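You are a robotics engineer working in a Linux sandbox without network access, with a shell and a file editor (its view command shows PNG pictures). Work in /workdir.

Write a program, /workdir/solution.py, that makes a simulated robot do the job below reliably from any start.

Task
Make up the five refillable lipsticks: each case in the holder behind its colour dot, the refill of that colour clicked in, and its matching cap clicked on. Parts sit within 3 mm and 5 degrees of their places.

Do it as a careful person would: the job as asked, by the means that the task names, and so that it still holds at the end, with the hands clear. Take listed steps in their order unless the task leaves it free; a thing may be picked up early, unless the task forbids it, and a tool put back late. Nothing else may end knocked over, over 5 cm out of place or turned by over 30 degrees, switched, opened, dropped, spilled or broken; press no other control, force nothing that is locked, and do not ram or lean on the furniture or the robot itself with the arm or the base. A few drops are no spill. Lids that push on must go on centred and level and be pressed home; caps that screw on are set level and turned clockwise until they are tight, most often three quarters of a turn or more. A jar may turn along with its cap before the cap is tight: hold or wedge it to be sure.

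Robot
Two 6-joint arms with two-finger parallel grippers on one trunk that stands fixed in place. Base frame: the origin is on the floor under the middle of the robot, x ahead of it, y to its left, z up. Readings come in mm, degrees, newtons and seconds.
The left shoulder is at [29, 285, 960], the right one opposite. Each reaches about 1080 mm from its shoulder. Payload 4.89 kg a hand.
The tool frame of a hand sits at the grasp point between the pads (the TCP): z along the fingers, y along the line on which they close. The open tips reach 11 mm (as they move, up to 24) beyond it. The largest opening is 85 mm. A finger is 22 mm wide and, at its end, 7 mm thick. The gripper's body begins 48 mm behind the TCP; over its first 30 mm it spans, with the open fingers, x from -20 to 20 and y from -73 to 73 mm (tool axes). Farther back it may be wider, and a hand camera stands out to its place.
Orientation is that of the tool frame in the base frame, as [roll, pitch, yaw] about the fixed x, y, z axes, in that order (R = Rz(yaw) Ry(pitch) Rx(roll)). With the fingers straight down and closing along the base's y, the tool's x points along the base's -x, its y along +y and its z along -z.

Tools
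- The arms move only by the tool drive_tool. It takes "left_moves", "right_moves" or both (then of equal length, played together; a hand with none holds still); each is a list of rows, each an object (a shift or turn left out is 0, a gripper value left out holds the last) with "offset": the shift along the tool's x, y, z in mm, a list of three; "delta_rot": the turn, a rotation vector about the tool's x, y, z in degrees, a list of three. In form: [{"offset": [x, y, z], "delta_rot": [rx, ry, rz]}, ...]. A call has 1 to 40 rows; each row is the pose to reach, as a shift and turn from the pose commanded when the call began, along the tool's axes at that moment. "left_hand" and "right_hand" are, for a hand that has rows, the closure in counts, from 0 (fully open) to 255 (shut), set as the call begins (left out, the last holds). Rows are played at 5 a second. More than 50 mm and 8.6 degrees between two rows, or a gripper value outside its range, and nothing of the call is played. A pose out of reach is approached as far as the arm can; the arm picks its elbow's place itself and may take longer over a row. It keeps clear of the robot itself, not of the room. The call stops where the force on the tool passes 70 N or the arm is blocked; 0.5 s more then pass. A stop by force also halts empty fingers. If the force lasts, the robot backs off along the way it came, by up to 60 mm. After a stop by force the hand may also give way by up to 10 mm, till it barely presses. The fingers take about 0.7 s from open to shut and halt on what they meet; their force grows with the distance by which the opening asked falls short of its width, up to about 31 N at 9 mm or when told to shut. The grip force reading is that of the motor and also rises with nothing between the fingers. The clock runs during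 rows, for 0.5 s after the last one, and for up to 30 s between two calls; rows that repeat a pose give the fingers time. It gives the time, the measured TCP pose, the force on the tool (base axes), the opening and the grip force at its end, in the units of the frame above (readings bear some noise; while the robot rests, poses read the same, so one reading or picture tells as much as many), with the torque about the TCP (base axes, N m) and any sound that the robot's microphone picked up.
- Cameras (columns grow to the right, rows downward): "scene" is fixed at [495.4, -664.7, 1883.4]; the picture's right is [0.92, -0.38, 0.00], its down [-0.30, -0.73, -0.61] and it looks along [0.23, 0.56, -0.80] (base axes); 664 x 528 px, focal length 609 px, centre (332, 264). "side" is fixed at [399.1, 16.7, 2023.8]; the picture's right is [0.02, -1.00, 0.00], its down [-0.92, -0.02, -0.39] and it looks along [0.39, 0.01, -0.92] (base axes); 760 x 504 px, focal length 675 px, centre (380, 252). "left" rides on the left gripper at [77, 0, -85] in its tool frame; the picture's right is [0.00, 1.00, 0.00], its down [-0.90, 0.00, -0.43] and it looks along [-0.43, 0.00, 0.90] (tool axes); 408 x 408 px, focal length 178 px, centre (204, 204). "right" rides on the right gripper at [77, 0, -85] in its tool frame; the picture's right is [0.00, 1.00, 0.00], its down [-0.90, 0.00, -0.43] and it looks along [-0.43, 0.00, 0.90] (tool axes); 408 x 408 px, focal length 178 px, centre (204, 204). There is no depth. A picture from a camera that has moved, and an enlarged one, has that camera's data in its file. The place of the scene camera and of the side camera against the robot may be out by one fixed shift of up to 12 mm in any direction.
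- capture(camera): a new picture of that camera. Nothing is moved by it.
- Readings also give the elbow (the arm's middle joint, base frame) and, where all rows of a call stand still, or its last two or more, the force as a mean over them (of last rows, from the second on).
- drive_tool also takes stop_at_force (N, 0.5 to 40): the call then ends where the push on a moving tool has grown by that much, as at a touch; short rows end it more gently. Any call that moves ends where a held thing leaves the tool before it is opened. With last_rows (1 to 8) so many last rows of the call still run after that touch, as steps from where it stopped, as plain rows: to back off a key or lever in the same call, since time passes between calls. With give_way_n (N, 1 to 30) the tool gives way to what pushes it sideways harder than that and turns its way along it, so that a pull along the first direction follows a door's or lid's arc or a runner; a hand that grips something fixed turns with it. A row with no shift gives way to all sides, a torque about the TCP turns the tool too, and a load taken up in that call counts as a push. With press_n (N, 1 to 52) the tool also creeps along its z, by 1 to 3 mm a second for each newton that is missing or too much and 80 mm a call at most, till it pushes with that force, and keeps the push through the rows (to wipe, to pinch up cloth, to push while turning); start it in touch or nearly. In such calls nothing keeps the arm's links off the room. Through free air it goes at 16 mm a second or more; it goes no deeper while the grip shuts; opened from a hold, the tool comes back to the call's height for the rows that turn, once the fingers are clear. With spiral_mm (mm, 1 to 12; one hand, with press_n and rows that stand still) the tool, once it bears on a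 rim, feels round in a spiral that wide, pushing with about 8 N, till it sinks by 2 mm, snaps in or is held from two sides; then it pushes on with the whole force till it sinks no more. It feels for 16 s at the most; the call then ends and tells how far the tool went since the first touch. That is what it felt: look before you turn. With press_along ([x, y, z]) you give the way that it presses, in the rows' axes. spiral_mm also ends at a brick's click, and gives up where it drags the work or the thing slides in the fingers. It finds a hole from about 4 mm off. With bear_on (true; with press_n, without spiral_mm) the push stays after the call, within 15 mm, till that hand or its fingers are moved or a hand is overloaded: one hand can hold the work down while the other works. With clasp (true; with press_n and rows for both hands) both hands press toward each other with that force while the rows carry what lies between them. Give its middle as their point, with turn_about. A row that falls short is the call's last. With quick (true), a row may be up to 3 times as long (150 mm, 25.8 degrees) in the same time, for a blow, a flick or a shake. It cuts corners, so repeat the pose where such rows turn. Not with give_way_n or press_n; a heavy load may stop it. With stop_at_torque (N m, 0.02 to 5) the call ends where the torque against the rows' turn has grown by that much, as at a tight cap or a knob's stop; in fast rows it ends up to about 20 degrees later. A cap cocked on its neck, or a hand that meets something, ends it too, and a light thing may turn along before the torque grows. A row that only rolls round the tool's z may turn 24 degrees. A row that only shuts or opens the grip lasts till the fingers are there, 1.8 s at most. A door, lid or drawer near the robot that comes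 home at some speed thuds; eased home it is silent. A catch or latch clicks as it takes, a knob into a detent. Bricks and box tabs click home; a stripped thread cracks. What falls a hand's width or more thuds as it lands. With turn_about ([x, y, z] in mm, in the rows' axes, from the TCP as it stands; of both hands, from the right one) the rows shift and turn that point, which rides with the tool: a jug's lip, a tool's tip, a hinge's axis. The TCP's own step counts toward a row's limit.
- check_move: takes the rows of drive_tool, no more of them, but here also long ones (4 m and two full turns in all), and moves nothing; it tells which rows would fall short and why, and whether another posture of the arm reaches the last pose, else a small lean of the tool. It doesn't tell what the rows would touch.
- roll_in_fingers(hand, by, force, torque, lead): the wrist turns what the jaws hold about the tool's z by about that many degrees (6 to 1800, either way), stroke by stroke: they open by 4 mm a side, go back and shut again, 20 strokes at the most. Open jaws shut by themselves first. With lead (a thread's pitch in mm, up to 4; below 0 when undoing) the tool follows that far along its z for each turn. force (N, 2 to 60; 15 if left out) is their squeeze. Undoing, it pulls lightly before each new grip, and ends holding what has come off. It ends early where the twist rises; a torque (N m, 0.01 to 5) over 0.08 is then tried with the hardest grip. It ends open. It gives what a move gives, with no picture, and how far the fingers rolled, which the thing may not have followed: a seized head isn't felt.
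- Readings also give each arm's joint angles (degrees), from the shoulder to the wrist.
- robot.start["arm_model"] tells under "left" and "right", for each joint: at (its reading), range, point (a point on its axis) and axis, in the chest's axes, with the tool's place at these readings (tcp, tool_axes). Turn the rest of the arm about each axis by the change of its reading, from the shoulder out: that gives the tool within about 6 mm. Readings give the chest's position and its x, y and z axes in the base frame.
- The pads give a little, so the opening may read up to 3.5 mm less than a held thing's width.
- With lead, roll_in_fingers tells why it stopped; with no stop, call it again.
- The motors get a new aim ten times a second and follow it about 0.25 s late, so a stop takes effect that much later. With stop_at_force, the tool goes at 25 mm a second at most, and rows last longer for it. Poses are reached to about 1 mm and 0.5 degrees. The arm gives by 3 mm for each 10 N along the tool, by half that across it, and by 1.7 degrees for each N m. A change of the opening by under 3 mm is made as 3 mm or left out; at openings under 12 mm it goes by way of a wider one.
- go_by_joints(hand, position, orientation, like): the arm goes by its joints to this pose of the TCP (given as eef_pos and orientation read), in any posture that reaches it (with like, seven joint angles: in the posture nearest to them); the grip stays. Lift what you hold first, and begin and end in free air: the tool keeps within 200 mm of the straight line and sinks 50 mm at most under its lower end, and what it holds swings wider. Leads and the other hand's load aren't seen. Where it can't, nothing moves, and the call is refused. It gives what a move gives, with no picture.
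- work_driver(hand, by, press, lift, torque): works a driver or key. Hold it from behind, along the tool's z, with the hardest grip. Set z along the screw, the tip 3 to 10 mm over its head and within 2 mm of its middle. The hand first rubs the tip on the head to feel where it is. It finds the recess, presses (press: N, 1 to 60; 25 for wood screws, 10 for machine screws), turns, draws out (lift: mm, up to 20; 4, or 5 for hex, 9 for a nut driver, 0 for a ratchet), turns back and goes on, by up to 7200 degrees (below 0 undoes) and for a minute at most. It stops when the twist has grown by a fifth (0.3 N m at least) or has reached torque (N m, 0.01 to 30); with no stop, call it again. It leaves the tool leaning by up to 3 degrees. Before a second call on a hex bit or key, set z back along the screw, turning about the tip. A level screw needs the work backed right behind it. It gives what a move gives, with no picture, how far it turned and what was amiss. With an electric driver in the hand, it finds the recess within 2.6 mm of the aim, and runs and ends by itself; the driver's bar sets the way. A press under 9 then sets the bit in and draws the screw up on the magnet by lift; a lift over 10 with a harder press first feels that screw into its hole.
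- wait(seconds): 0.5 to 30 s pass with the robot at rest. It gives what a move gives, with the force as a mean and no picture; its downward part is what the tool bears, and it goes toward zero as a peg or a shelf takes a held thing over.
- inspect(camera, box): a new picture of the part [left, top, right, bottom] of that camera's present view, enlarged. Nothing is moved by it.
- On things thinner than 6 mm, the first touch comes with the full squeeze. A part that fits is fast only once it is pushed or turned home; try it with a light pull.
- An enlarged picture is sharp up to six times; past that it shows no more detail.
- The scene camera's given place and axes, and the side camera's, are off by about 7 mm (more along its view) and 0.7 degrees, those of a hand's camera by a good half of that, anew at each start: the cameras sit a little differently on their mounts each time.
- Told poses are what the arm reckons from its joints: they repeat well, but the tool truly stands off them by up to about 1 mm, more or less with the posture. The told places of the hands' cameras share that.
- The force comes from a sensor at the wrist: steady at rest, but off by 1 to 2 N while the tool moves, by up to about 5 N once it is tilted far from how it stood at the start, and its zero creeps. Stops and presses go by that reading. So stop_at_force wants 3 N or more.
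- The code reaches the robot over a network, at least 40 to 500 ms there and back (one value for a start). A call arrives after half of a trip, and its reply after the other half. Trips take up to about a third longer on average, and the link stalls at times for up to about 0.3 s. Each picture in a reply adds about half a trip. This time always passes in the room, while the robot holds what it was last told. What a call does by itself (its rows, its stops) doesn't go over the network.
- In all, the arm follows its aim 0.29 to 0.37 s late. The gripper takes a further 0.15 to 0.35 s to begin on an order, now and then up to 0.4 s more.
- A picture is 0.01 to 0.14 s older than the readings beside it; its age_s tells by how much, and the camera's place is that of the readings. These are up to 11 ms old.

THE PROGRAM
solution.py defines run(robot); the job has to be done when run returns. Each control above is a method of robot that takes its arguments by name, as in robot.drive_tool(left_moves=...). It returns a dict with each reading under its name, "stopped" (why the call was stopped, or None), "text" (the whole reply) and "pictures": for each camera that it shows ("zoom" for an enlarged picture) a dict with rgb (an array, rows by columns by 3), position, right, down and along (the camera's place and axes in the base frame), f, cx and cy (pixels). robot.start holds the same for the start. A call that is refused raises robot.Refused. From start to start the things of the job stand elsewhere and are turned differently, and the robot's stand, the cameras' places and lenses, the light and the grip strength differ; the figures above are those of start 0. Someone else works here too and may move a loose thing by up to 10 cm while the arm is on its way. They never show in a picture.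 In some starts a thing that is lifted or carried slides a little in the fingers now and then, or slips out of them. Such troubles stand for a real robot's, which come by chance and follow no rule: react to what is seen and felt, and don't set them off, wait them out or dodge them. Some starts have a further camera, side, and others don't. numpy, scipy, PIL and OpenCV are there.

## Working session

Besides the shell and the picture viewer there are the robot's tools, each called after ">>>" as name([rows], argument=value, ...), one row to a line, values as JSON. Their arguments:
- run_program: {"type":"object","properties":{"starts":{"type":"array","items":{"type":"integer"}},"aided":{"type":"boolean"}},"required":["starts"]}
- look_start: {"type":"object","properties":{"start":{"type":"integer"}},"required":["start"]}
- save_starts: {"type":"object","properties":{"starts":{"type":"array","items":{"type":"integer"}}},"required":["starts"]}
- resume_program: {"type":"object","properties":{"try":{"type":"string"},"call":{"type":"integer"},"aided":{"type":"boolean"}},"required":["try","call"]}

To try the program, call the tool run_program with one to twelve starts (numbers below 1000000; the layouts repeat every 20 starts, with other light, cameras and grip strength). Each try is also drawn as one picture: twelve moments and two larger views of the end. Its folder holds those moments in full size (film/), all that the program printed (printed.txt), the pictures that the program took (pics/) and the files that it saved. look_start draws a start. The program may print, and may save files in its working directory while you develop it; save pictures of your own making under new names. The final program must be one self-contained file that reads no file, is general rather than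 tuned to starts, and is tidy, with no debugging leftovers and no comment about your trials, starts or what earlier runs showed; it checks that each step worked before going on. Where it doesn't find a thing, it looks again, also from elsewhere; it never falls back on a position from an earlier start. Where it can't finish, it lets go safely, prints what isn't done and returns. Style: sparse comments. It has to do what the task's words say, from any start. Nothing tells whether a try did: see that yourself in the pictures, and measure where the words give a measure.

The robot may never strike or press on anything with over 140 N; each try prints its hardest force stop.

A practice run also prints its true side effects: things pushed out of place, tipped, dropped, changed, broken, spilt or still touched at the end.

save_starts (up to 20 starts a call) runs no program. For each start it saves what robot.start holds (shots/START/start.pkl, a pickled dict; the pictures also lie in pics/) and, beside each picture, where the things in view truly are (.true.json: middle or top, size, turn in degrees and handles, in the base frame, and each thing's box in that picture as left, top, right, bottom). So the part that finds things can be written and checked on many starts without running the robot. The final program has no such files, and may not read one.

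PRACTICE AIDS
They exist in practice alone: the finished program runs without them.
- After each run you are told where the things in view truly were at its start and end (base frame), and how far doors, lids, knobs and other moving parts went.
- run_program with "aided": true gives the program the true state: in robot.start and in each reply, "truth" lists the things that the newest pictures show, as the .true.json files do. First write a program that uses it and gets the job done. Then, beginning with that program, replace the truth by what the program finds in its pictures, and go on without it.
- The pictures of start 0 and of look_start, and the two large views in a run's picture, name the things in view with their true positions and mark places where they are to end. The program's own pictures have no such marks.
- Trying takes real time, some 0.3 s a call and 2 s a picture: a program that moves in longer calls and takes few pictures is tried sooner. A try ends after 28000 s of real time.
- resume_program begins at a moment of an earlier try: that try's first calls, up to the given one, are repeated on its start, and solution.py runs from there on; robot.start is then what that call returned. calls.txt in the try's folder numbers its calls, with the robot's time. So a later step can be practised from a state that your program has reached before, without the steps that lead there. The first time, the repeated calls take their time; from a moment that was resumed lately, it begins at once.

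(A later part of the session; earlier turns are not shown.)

View /workdir/v/b.png

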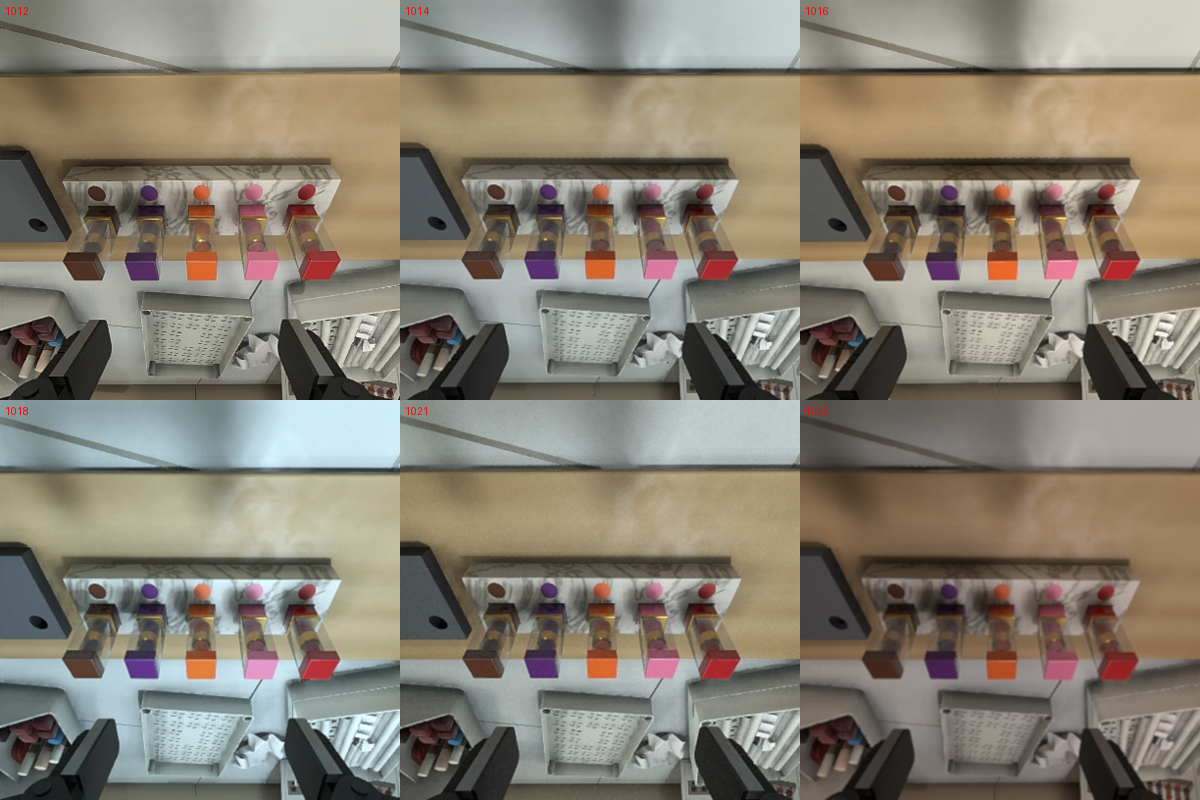

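>>> run_program(starts=[1024,1025,1026,1027,1028,1029,1030,1031])

```text
start 1024: the program ran to its end; ended at 648 s after 293 calls; force stops 0; side effects: none; picture: runs/032_start1024/film.png
truly, at the start (base frame, mm): red lipstick case middle [817.0, 207.0, 786.0], turned -102.0 degrees; pink lipstick case middle [817.0, 99.0, 786.0], turned -95.0 degrees; orange lipstick case middle [817.0, 315.0, 786.0], turned -88.0 degrees; purple lipstick case middle [817.0, 153.0, 786.0], turned -81.0 degrees; brown lipstick case middle [817.0, 261.0, 786.0], turned -74.0 degrees; red lipstick refill middle [835.0, -373.0, 801.0], turned -90.0 degrees; pink lipstick refill middle [879.0, -229.0, 801.0], turned -90.0 degrees; orange lipstick refill middle [879.0, -421.0, 801.0], turned -90.0 degrees; purple lipstick refill middle [879.0, -325.0, 801.0], turned -90.0 degrees; brown lipstick refill middle [835.0, -277.0, 801.0], turned -90.0 degrees; red lipstick cap middle [897.0, 99.0, 794.0], turned -80.0 degrees; pink lipstick cap middle [897.0, 261.0, 794.0], turned -86.0 degrees; orange lipstick cap middle [897.0, 153.0, 794.0], turned -92.0 degrees; purple lipstick cap middle [897.0, 315.0, 794.0], turned -98.0 degrees; brown lipstick cap middle [897.0, 207.0, 794.0], turned -104.0 degrees; lipstick holder middle [856.0, -60.0, 782.0], turned -90.0 degrees
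truly, at the end (base frame, mm): red lipstick case middle [861.0, 31.0, 798.0], turned -89.0 degrees; pink lipstick case middle [862.0, -15.0, 798.0], turned -90.0 degrees; orange lipstick case middle [862.0, -61.0, 798.0], turned -90.0 degrees; purple lipstick case middle [861.0, -107.0, 798.0], turned -90.0 degrees; brown lipstick case middle [862.0, -154.0, 798.0], turned -90.0 degrees; red lipstick refill middle [861.0, 31.0, 826.0], turned -90.0 degrees; pink lipstick refill middle [862.0, -15.0, 826.0], turned -90.0 degrees; orange lipstick refill middle [862.0, -61.0, 826.0], turned -89.0 degrees; purple lipstick refill middle [861.0, -107.0, 826.0], turned -91.0 degrees; brown lipstick refill middle [862.0, -154.0, 826.0], turned -92.0 degrees; red lipstick cap middle [861.0, 31.0, 841.0], turned -89.0 degrees; pink lipstick cap middle [862.0, -15.0, 841.0], turned -90.0 degrees; orange lipstick cap middle [862.0, -61.0, 841.0], turned -90.0 degrees; purple lipstick cap middle [861.0, -107.0, 841.0], turned -90.0 degrees; brown lipstick cap middle [862.0, -154.0, 841.0], turned -90.0 degrees; clear plastic bag middle [656.0, 652.0, 773.0]
All five lipsticks are made up.

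start 1025: the program ran to its end; ended at 625 s after 330 calls; force stops 0; side effects: none; picture: runs/032_start1025/film.png
truly, at the start (base frame, mm): red lipstick case middle [814.0, 220.0, 786.0], turned -1.0 degrees; pink lipstick case middle [817.0, 99.0, 786.0], turned -95.0 degrees; orange lipstick case middle [817.0, 315.0, 786.0], turned -88.0 degrees; purple lipstick case middle [817.0, 153.0, 786.0], turned -81.0 degrees; brown lipstick case middle [817.0, 261.0, 786.0], turned -74.0 degrees; red lipstick refill middle [835.0, -373.0, 801.0], turned -90.0 degrees; pink lipstick refill middle [879.0, -229.0, 801.0], turned -90.0 degrees; orange lipstick refill middle [879.0, -421.0, 801.0], turned -90.0 degrees; purple lipstick refill middle [879.0, -325.0, 801.0], turned -90.0 degrees; brown lipstick refill middle [835.0, -277.0, 801.0], turned -90.0 degrees; red lipstick cap middle [897.0, 99.0, 794.0], turned -80.0 degrees; pink lipstick cap middle [897.0, 261.0, 794.0], turned -86.0 degrees; orange lipstick cap middle [897.0, 153.0, 794.0], turned -92.0 degrees; purple lipstick cap middle [897.0, 315.0, 794.0], turned -98.0 degrees; brown lipstick cap middle [897.0, 207.0, 794.0], turned -104.0 degrees; lipstick kit board middle [857.0, -60.0, 773.0], turned -90.0 degrees
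truly, at the end (base frame, mm): red lipstick case middle [863.0, 31.0, 798.0], turned 90.0 degrees; pink lipstick case middle [863.0, -14.0, 798.0], turned -90.0 degrees; orange lipstick case middle [862.0, -61.0, 798.0], turned -90.0 degrees; purple lipstick case middle [863.0, -107.0, 798.0], turned -90.0 degrees; brown lipstick case middle [863.0, -152.0, 798.0], turned -90.0 degrees; red lipstick refill middle [863.0, 31.0, 826.0], turned -90.0 degrees; pink lipstick refill middle [863.0, -14.0, 826.0], turned -89.0 degrees; orange lipstick refill middle [862.0, -61.0, 826.0], turned -89.0 degrees; purple lipstick refill middle [863.0, -107.0, 826.0], turned -90.0 degrees; brown lipstick refill middle [863.0, -152.0, 826.0], turned -90.0 degrees; red lipstick cap middle [863.0, 31.0, 841.0], turned -90.0 degrees; pink lipstick cap middle [863.0, -14.0, 841.0], turned -90.0 degrees; orange lipstick cap middle [862.0, -61.0, 841.0], turned -90.0 degrees; purple lipstick cap middle [863.0, -107.0, 841.0], turned -90.0 degrees; brown lipstick cap middle [863.0, -152.0, 841.0], turned -90.0 degrees; clear plastic bag middle [656.0, 652.0, 773.0]
Trouble: the pink cap left the fingers
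Trouble: the orange cap left the fingers
All five lipsticks are made up.

start 1026: the program ran to its end; ended at 527 s after 276 calls; force stops 0; side effects: none; picture: runs/032_start1026/film.png
truly, at the start (base frame, mm): red lipstick case middle [767.0, 357.0, 786.0], turned -102.0 degrees; pink lipstick case middle [767.0, 249.0, 786.0], turned -95.0 degrees; orange lipstick case middle [767.0, 465.0, 786.0], turned -88.0 degrees; purple lipstick case middle [767.0, 303.0, 786.0], turned -81.0 degrees; brown lipstick case middle [767.0, 411.0, 786.0], turned -74.0 degrees; red lipstick refill middle [785.0, -223.0, 801.0], turned -90.0 degrees; pink lipstick refill middle [829.0, -79.0, 801.0], turned -90.0 degrees; orange lipstick refill middle [829.0, -271.0, 801.0], turned -90.0 degrees; purple lipstick refill middle [829.0, -175.0, 801.0], turned -90.0 degrees; brown lipstick refill middle [785.0, -127.0, 801.0], turned -90.0 degrees; red lipstick cap middle [847.0, 249.0, 794.0], turned -80.0 degrees; pink lipstick cap middle [847.0, 411.0, 794.0], turned -86.0 degrees; orange lipstick cap middle [847.0, 303.0, 794.0], turned -92.0 degrees; purple lipstick cap middle [828.0, 452.0, 780.0], turned -168.0 degrees; brown lipstick cap middle [847.0, 357.0, 794.0], turned -104.0 degrees; lipstick kit board middle [807.0, 90.0, 773.0], turned -90.0 degrees
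truly, at the end (base frame, mm): red lipstick case middle [813.0, 182.0, 798.0], turned -90.0 degrees; pink lipstick case middle [813.0, 136.0, 798.0], turned -90.0 degrees; orange lipstick case middle [813.0, 89.0, 798.0], turned -90.0 degrees; purple lipstick case middle [813.0, 43.0, 798.0], turned -90.0 degrees; brown lipstick case middle [813.0, -3.0, 798.0], turned -90.0 degrees; red lipstick refill middle [813.0, 182.0, 826.0], turned -92.0 degrees; pink lipstick refill middle [813.0, 136.0, 826.0], turned -90.0 degrees; orange lipstick refill middle [813.0, 89.0, 826.0], turned -90.0 degrees; purple lipstick refill middle [813.0, 43.0, 826.0], turned -90.0 degrees; brown lipstick refill middle [813.0, -3.0, 826.0], turned -90.0 degrees; red lipstick cap middle [813.0, 182.0, 841.0], turned -89.0 degrees; pink lipstick cap middle [813.0, 136.0, 841.0], turned -90.0 degrees; orange lipstick cap middle [813.0, 89.0, 841.0], turned -90.0 degrees; purple lipstick cap middle [813.0, 43.0, 841.0], turned 180.0 degrees; brown lipstick cap middle [813.0, -3.0, 841.0], turned -90.0 degrees
All five lipsticks are made up.

start 1027: the program ran to its end; ended at 699 s after 330 calls; force stops 0; side effects: none; picture: runs/032_start1027/film.png
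truly, at the start (base frame, mm): red lipstick case middle [817.0, 257.0, 786.0], turned -102.0 degrees; pink lipstick case middle [817.0, 149.0, 786.0], turned -95.0 degrees; orange lipstick case middle [817.0, 365.0, 786.0], turned -88.0 degrees; purple lipstick case middle [803.0, 190.0, 786.0], turned -32.0 degrees; brown lipstick case middle [817.0, 311.0, 786.0], turned -74.0 degrees; red lipstick refill middle [835.0, -323.0, 801.0], turned -90.0 degrees; pink lipstick refill middle [879.0, -179.0, 801.0], turned -90.0 degrees; orange lipstick refill middle [879.0, -371.0, 801.0], turned -90.0 degrees; purple lipstick refill middle [879.0, -275.0, 801.0], turned -90.0 degrees; brown lipstick refill middle [835.0, -227.0, 801.0], turned -90.0 degrees; red lipstick cap middle [897.0, 149.0, 794.0], turned -80.0 degrees; pink lipstick cap middle [897.0, 311.0, 794.0], turned -86.0 degrees; orange lipstick cap middle [897.0, 203.0, 794.0], turned -92.0 degrees; purple lipstick cap middle [883.0, 354.0, 780.0], turned -147.0 degrees; brown lipstick cap middle [891.0, 262.0, 780.0], turned -170.0 degrees
truly, at the end (base frame, mm): red lipstick case middle [862.0, 82.0, 798.0], turned -90.0 degrees; pink lipstick case middle [863.0, 35.0, 798.0], turned 0.0 degrees; orange lipstick case middle [863.0, -11.0, 798.0], turned -90.0 degrees; purple lipstick case middle [863.0, -56.0, 798.0], turned 0.0 degrees; brown lipstick case middle [863.0, -102.0, 798.0], turned -90.0 degrees; red lipstick refill middle [862.0, 82.0, 826.0], turned -90.0 degrees; pink lipstick refill middle [863.0, 35.0, 826.0], turned -90.0 degrees; orange lipstick refill middle [863.0, -11.0, 826.0], turned -90.0 degrees; purple lipstick refill middle [863.0, -56.0, 826.0], turned -90.0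 degrees; brown lipstick refill middle [863.0, -102.0, 826.0], turned -90.0 degrees; red lipstick cap middle [862.0, 82.0, 841.0], turned -90.0 degrees; pink lipstick cap middle [863.0, 35.0, 841.0], turned 0.0 degrees; orange lipstick cap middle [863.0, -11.0, 841.0], turned -90.0 degrees; purple lipstick cap middle [863.0, -56.0, 841.0], turned 90.0 degrees; brown lipstick cap middle [863.0, -102.0, 841.0], turned 180.0 degrees; clear plastic bag middle [656.0, 702.0, 773.0]
Trouble: the pink cap could not be lined up
All five lipsticks are made up.

start 1028: the program ran to its end; ended at 729 s after 305 calls; force stops 0; side effects: none; picture: runs/032_start1028/film.png
truly, at the start (base frame, mm): red lipstick case middle [717.0, 207.0, 786.0], turned -102.0 degrees; pink lipstick case middle [717.0, 99.0, 786.0], turned -95.0 degrees; orange lipstick case middle [717.0, 315.0, 786.0], turned -88.0 degrees; purple lipstick case middle [717.0, 153.0, 786.0], turned -81.0 degrees; brown lipstick case middle [717.0, 261.0, 786.0], turned -74.0 degrees; red lipstick refill middle [735.0, -373.0, 801.0], turned -90.0 degrees; pink lipstick refill middle [779.0, -229.0, 801.0], turned -90.0 degrees; orange lipstick refill middle [779.0, -421.0, 801.0], turned -90.0 degrees; purple lipstick refill middle [779.0, -325.0, 801.0], turned -90.0 degrees; brown lipstick refill middle [735.0, -277.0, 801.0], turned -90.0 degrees; red lipstick cap middle [797.0, 99.0, 794.0], turned -80.0 degrees; pink lipstick cap middle [797.0, 261.0, 794.0], turned -86.0 degrees; orange lipstick cap middle [797.0, 153.0, 794.0], turned -92.0 degrees; purple lipstick cap middle [797.0, 315.0, 794.0], turned -98.0 degrees; brown lipstick cap middle [777.0, 221.0, 780.0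], turned -169.0 degrees; lipstick kit board middle [757.0, -60.0, 773.0], turned -90.0 degrees
truly, at the end (base frame, mm): red lipstick case middle [763.0, 32.0, 798.0], turned -90.0 degrees; pink lipstick case middle [763.0, -14.0, 798.0], turned -90.0 degrees; orange lipstick case middle [763.0, -60.0, 798.0], turned -90.0 degrees; purple lipstick case middle [763.0, -106.0, 798.0], turned -90.0 degrees; brown lipstick case middle [763.0, -152.0, 798.0], turned -90.0 degrees; red lipstick refill middle [763.0, 32.0, 826.0], turned -91.0 degrees; pink lipstick refill middle [763.0, -14.0, 826.0], turned -90.0 degrees; orange lipstick refill middle [763.0, -60.0, 826.0], turned -90.0 degrees; purple lipstick refill middle [763.0, -106.0, 826.0], turned -90.0 degrees; brown lipstick refill middle [763.0, -152.0, 826.0], turned -91.0 degrees; red lipstick cap middle [763.0, 32.0, 841.0], turned -90.0 degrees; pink lipstick cap middle [763.0, -14.0, 841.0], turned -90.0 degrees; orange lipstick cap middle [763.0, -60.0, 841.0], turned -90.0 degrees; purple lipstick cap middle [763.0, -106.0, 841.0], turned -89.0 degrees; brown lipstick cap middle [763.0, -152.0, 841.0], turned 180.0 degrees; clear plastic bag middle [556.0, 652.0, 773.0]
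Trouble: the red case was not gripped
All five lipsticks are made up.

start 1029: the program ran to its end; ended at 655 s after 319 calls; force stops 0; side effects: none; picture: runs/032_start1029/film.png
truly, at the start (base frame, mm): red lipstick case middle [808.0, 208.0, 786.0], turned -48.0 degrees; pink lipstick case middle [817.0, 99.0, 786.0], turned -95.0 degrees; orange lipstick case middle [817.0, 315.0, 786.0], turned -88.0 degrees; purple lipstick case middle [817.0, 153.0, 786.0], turned -81.0 degrees; brown lipstick case middle [817.0, 261.0, 786.0], turned -74.0 degrees; red lipstick refill middle [835.0, -373.0, 801.0], turned -90.0 degrees; pink lipstick refill middle [879.0, -229.0, 801.0], turned -90.0 degrees; orange lipstick refill middle [879.0, -421.0, 801.0], turned -90.0 degrees; purple lipstick refill middle [879.0, -325.0, 801.0], turned -90.0 degrees; brown lipstick refill middle [835.0, -277.0, 801.0], turned -90.0 degrees; red lipstick cap middle [897.0, 99.0, 794.0], turned -80.0 degrees; pink lipstick cap middle [888.0, 254.0, 780.0], turned -140.0 degrees; orange lipstick cap middle [897.0, 153.0, 794.0], turned -92.0 degrees; purple lipstick cap middle [902.0, 326.0, 780.0], turned 106.0 degrees; brown lipstick cap middle [897.0, 207.0, 794.0], turned -104.0 degrees; lipstick kit board middle [857.0, -60.0, 773.0], turned -90.0 degrees
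truly, at the end (base frame, mm): red lipstick case middle [863.0, 32.0, 798.0], turned 0.0 degrees; pink lipstick case middle [863.0, -14.0, 798.0], turned -90.0 degrees; orange lipstick case middle [863.0, -60.0, 798.0], turned -90.0 degrees; purple lipstick case middle [863.0, -106.0, 798.0], turned -91.0 degrees; brown lipstick case middle [863.0, -152.0, 798.0], turned -91.0 degrees; red lipstick refill middle [863.0, 32.0, 826.0], turned -90.0 degrees; pink lipstick refill middle [863.0, -14.0, 826.0], turned -90.0 degrees; orange lipstick refill middle [863.0, -60.0, 826.0], turned -90.0 degrees; purple lipstick refill middle [863.0, -106.0, 826.0], turned -90.0 degrees; brown lipstick refill middle [863.0, -152.0, 826.0], turned -90.0 degrees; red lipstick cap middle [863.0, 32.0, 841.0], turned 180.0 degrees; pink lipstick cap middle [863.0, -14.0, 841.0], turned 90.0 degrees; orange lipstick cap middle [863.0, -60.0, 841.0], turned -90.0 degrees; purple lipstick cap middle [863.0, -106.0, 841.0], turned 180.0 degrees; brown lipstick cap middle [863.0, -152.0, 841.0], turned -90.0 degrees; clear plastic bag middle [656.0, 652.0, 773.0]
All five lipsticks are made up.

start 1030: the program ran to its end; ended at 798 s after 363 calls; force stops 0; side effects: none; picture: runs/032_start1030/film.png
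truly, at the start (base frame, mm): red lipstick case middle [837.0, 151.0, 786.0], turned 12.0 degrees; pink lipstick case middle [817.0, 49.0, 786.0], turned -95.0 degrees; orange lipstick case middle [817.0, 265.0, 786.0], turned -88.0 degrees; purple lipstick case middle [817.0, 103.0, 786.0], turned -81.0 degrees; brown lipstick case middle [817.0, 211.0, 786.0], turned -74.0 degrees; red lipstick refill middle [835.0, -423.0, 801.0], turned -90.0 degrees; pink lipstick refill middle [879.0, -279.0, 801.0], turned -90.0 degrees; orange lipstick refill middle [879.0, -471.0, 801.0], turned -90.0 degrees; purple lipstick refill middle [879.0, -375.0, 801.0], turned -90.0 degrees; brown lipstick refill middle [835.0, -327.0, 801.0], turned -90.0 degrees; red lipstick cap middle [897.0, 49.0, 794.0], turned -80.0 degrees; pink lipstick cap middle [902.0, 224.0, 780.0], turned -168.0 degrees; orange lipstick cap middle [912.0, 106.0, 780.0], turned -162.0 degrees; purple lipstick cap middle [897.0, 265.0, 794.0], turned -98.0 degrees; brown lipstick cap middle [897.0, 157.0, 794.0], turned -104.0 degrees
truly, at the end (base frame, mm): red lipstick case middle [863.0, -18.0, 798.0], turned 0.0 degrees; pink lipstick case middle [862.0, -64.0, 798.0], turned -90.0 degrees; orange lipstick case middle [863.0, -109.0, 798.0], turned -90.0 degrees; purple lipstick case middle [863.0, -156.0, 798.0], turned -90.0 degrees; brown lipstick case middle [862.0, -202.0, 798.0], turned -90.0 degrees; red lipstick refill middle [863.0, -18.0, 826.0], turned -90.0 degrees; pink lipstick refill middle [862.0, -64.0, 826.0], turned -90.0 degrees; orange lipstick refill middle [863.0, -109.0, 826.0], turned -90.0 degrees; purple lipstick refill middle [863.0, -156.0, 826.0], turned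 -90.0 degrees; brown lipstick refill middle [862.0, -202.0, 826.0], turned -91.0 degrees; red lipstick cap middle [863.0, -18.0, 841.0], turned -90.0 degrees; pink lipstick cap middle [862.0, -64.0, 841.0], turned -180.0 degrees; orange lipstick cap middle [863.0, -109.0, 841.0], turned 180.0 degrees; purple lipstick cap middle [863.0, -156.0, 841.0], turned -90.0 degrees; brown lipstick cap middle [862.0, -202.0, 841.0], turned -90.0 degrees; clear plastic bag middle [656.0, 602.0, 773.0]
Trouble: the pink cap left the fingers
All five lipsticks are made up.

start 1031: the program ran to its end; ended at 568 s after 292 calls; force stops 0; side effects: none; picture: runs/032_start1031/film.png
truly, at the start (base frame, mm): red lipstick case middle [725.0, 161.0, 786.0], turned 8.0 degrees; pink lipstick case middle [717.0, 49.0, 786.0], turned -95.0 degrees; orange lipstick case middle [717.0, 265.0, 786.0], turned -88.0 degrees; purple lipstick case middle [717.0, 103.0, 786.0], turned -81.0 degrees; brown lipstick case middle [717.0, 211.0, 786.0], turned -74.0 degrees; red lipstick refill middle [735.0, -423.0, 801.0], turned -90.0 degrees; pink lipstick refill middle [779.0, -279.0, 801.0], turned -90.0 degrees; orange lipstick refill middle [779.0, -471.0, 801.0], turned -90.0 degrees; purple lipstick refill middle [779.0, -375.0, 801.0], turned -90.0 degrees; brown lipstick refill middle [735.0, -327.0, 801.0], turned -90.0 degrees; red lipstick cap middle [797.0, 49.0, 794.0], turned -80.0 degrees; pink lipstick cap middle [797.0, 211.0, 794.0], turned -86.0 degrees; orange lipstick cap middle [816.0, 93.0, 780.0], turned -154.0 degrees; purple lipstick cap middle [797.0, 265.0, 794.0], turned -98.0 degrees; brown lipstick cap middle [797.0, 157.0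, 794.0], turned -104.0 degrees; lipstick holder middle [756.0, -110.0, 782.0], turned -90.0 degrees
truly, at the end (base frame, mm): red lipstick case middle [762.0, -18.0, 798.0], turned 0.0 degrees; pink lipstick case middle [763.0, -64.0, 798.0], turned -90.0 degrees; orange lipstick case middle [763.0, -110.0, 798.0], turned -90.0 degrees; purple lipstick case middle [763.0, -156.0, 798.0], turned -90.0 degrees; brown lipstick case middle [763.0, -202.0, 798.0], turned -90.0 degrees; red lipstick refill middle [762.0, -18.0, 826.0], turned -90.0 degrees; pink lipstick refill middle [763.0, -64.0, 826.0], turned -90.0 degrees; orange lipstick refill middle [763.0, -110.0, 826.0], turned -90.0 degrees; purple lipstick refill middle [763.0, -156.0, 826.0], turned -90.0 degrees; brown lipstick refill middle [763.0, -202.0, 826.0], turned -90.0 degrees; red lipstick cap middle [762.0, -18.0, 841.0], turned -90.0 degrees; pink lipstick cap middle [763.0, -64.0, 841.0], turned -90.0 degrees; orange lipstick cap middle [763.0, -110.0, 841.0], turned -180.0 degrees; purple lipstick cap middle [763.0, -156.0, 841.0], turned -90.0 degrees; brown lipstick cap middle [763.0, -202.0, 841.0], turned -180.0 degrees; clear plastic bag middle [556.0, 602.0, 773.0]
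All five lipsticks are made up.
```

```bash
cd /workdir; cmp solution.py v/sol031.py && echo unchanged; grep -n "#" solution.py | cut -c1-150; head -5 solution.py
```

```text
unchanged
80:# Shapes
123:        self.edges = np.zeros((0, 13))  # point, tangent, normals of both faces, 1 if only an outline
124:        self.skin = np.zeros((0, 7))  # point, normal, area
165:# The kit
172:SEAT = {'case': -15, 'refill': -2.6, 'cap': 19.2}  # height of a fitted part's foot over the holder's top
215:# Seeing
510:# Moving
514:TIP = 24  # how far the nearly shut fingers reach beyond the TCP
567:        self.offset = np.eye(4)  # from this arm's own reckoning to the frame that both arms share
569:        self.load = self.hold = None  # the part in the fingers and its pose in the tool frame
707:# The scene
709:# Each colour as it looks from above, and on a side that mirrors the board; 1 is the board's green.
1004:# Planning
1006:TIPS_AT = {'case': 20, 'refill': 31, 'cap': 24}  # how far from a part's foot the finger tips hold it
1007:MOST_LEAN = {'case': 21, 'refill': 36, 'cap': 21}  # of the hand, while it fits a part
1017:        bite = deeper * abs(np.sin(np.radians(pitch))) + 11 * abs(np.cos(np.radians(pitch)))  # of the pads past the axis
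1168:                cost = 2 * awkward + outward + distance + 100 * (refill and angle == 180)  # spare the bullet
1199:# The job
1201:ENTRY = {'case': 15, 'refill': 22, 'cap': 24}  # how far above its seat a part meets the rim that it has to pass
1202:CLEAR_OF = {'case': 15, 'refill': 22, 'cap': 44}  # and how far above it the part is free of all
"""Makes up five refillable lipsticks: cases into the holder, refills into the cases, caps on.

Lengths are in mm and angles in degrees; a pose is a 4 x 4 matrix in the base frame.
A part's own frame has its origin in the middle of its foot and z along its axis.
"""
```

```bash
cd /workdir; cmp solution.py v/sol031.py && cmp solution.py runs/032_start1031/solution.py && cmp solution.py runs/031_start1012/solution.py && echo "solution.py is the tested file"; cat runs/03[12]_start10*/printed.txt | sed -E 's/(red|pink|orange|purple|brown) //' | sort | uniq -c
```

```text
solution.py is the tested file
     20 All five lipsticks are made up.
      1 Trouble: the cap could not be lined up
      5 Trouble: the cap left the fingers
      1 Trouble: the cap was not gripped
      1 Trouble: the case left the fingers
      3 Trouble: the case was not gripped
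```

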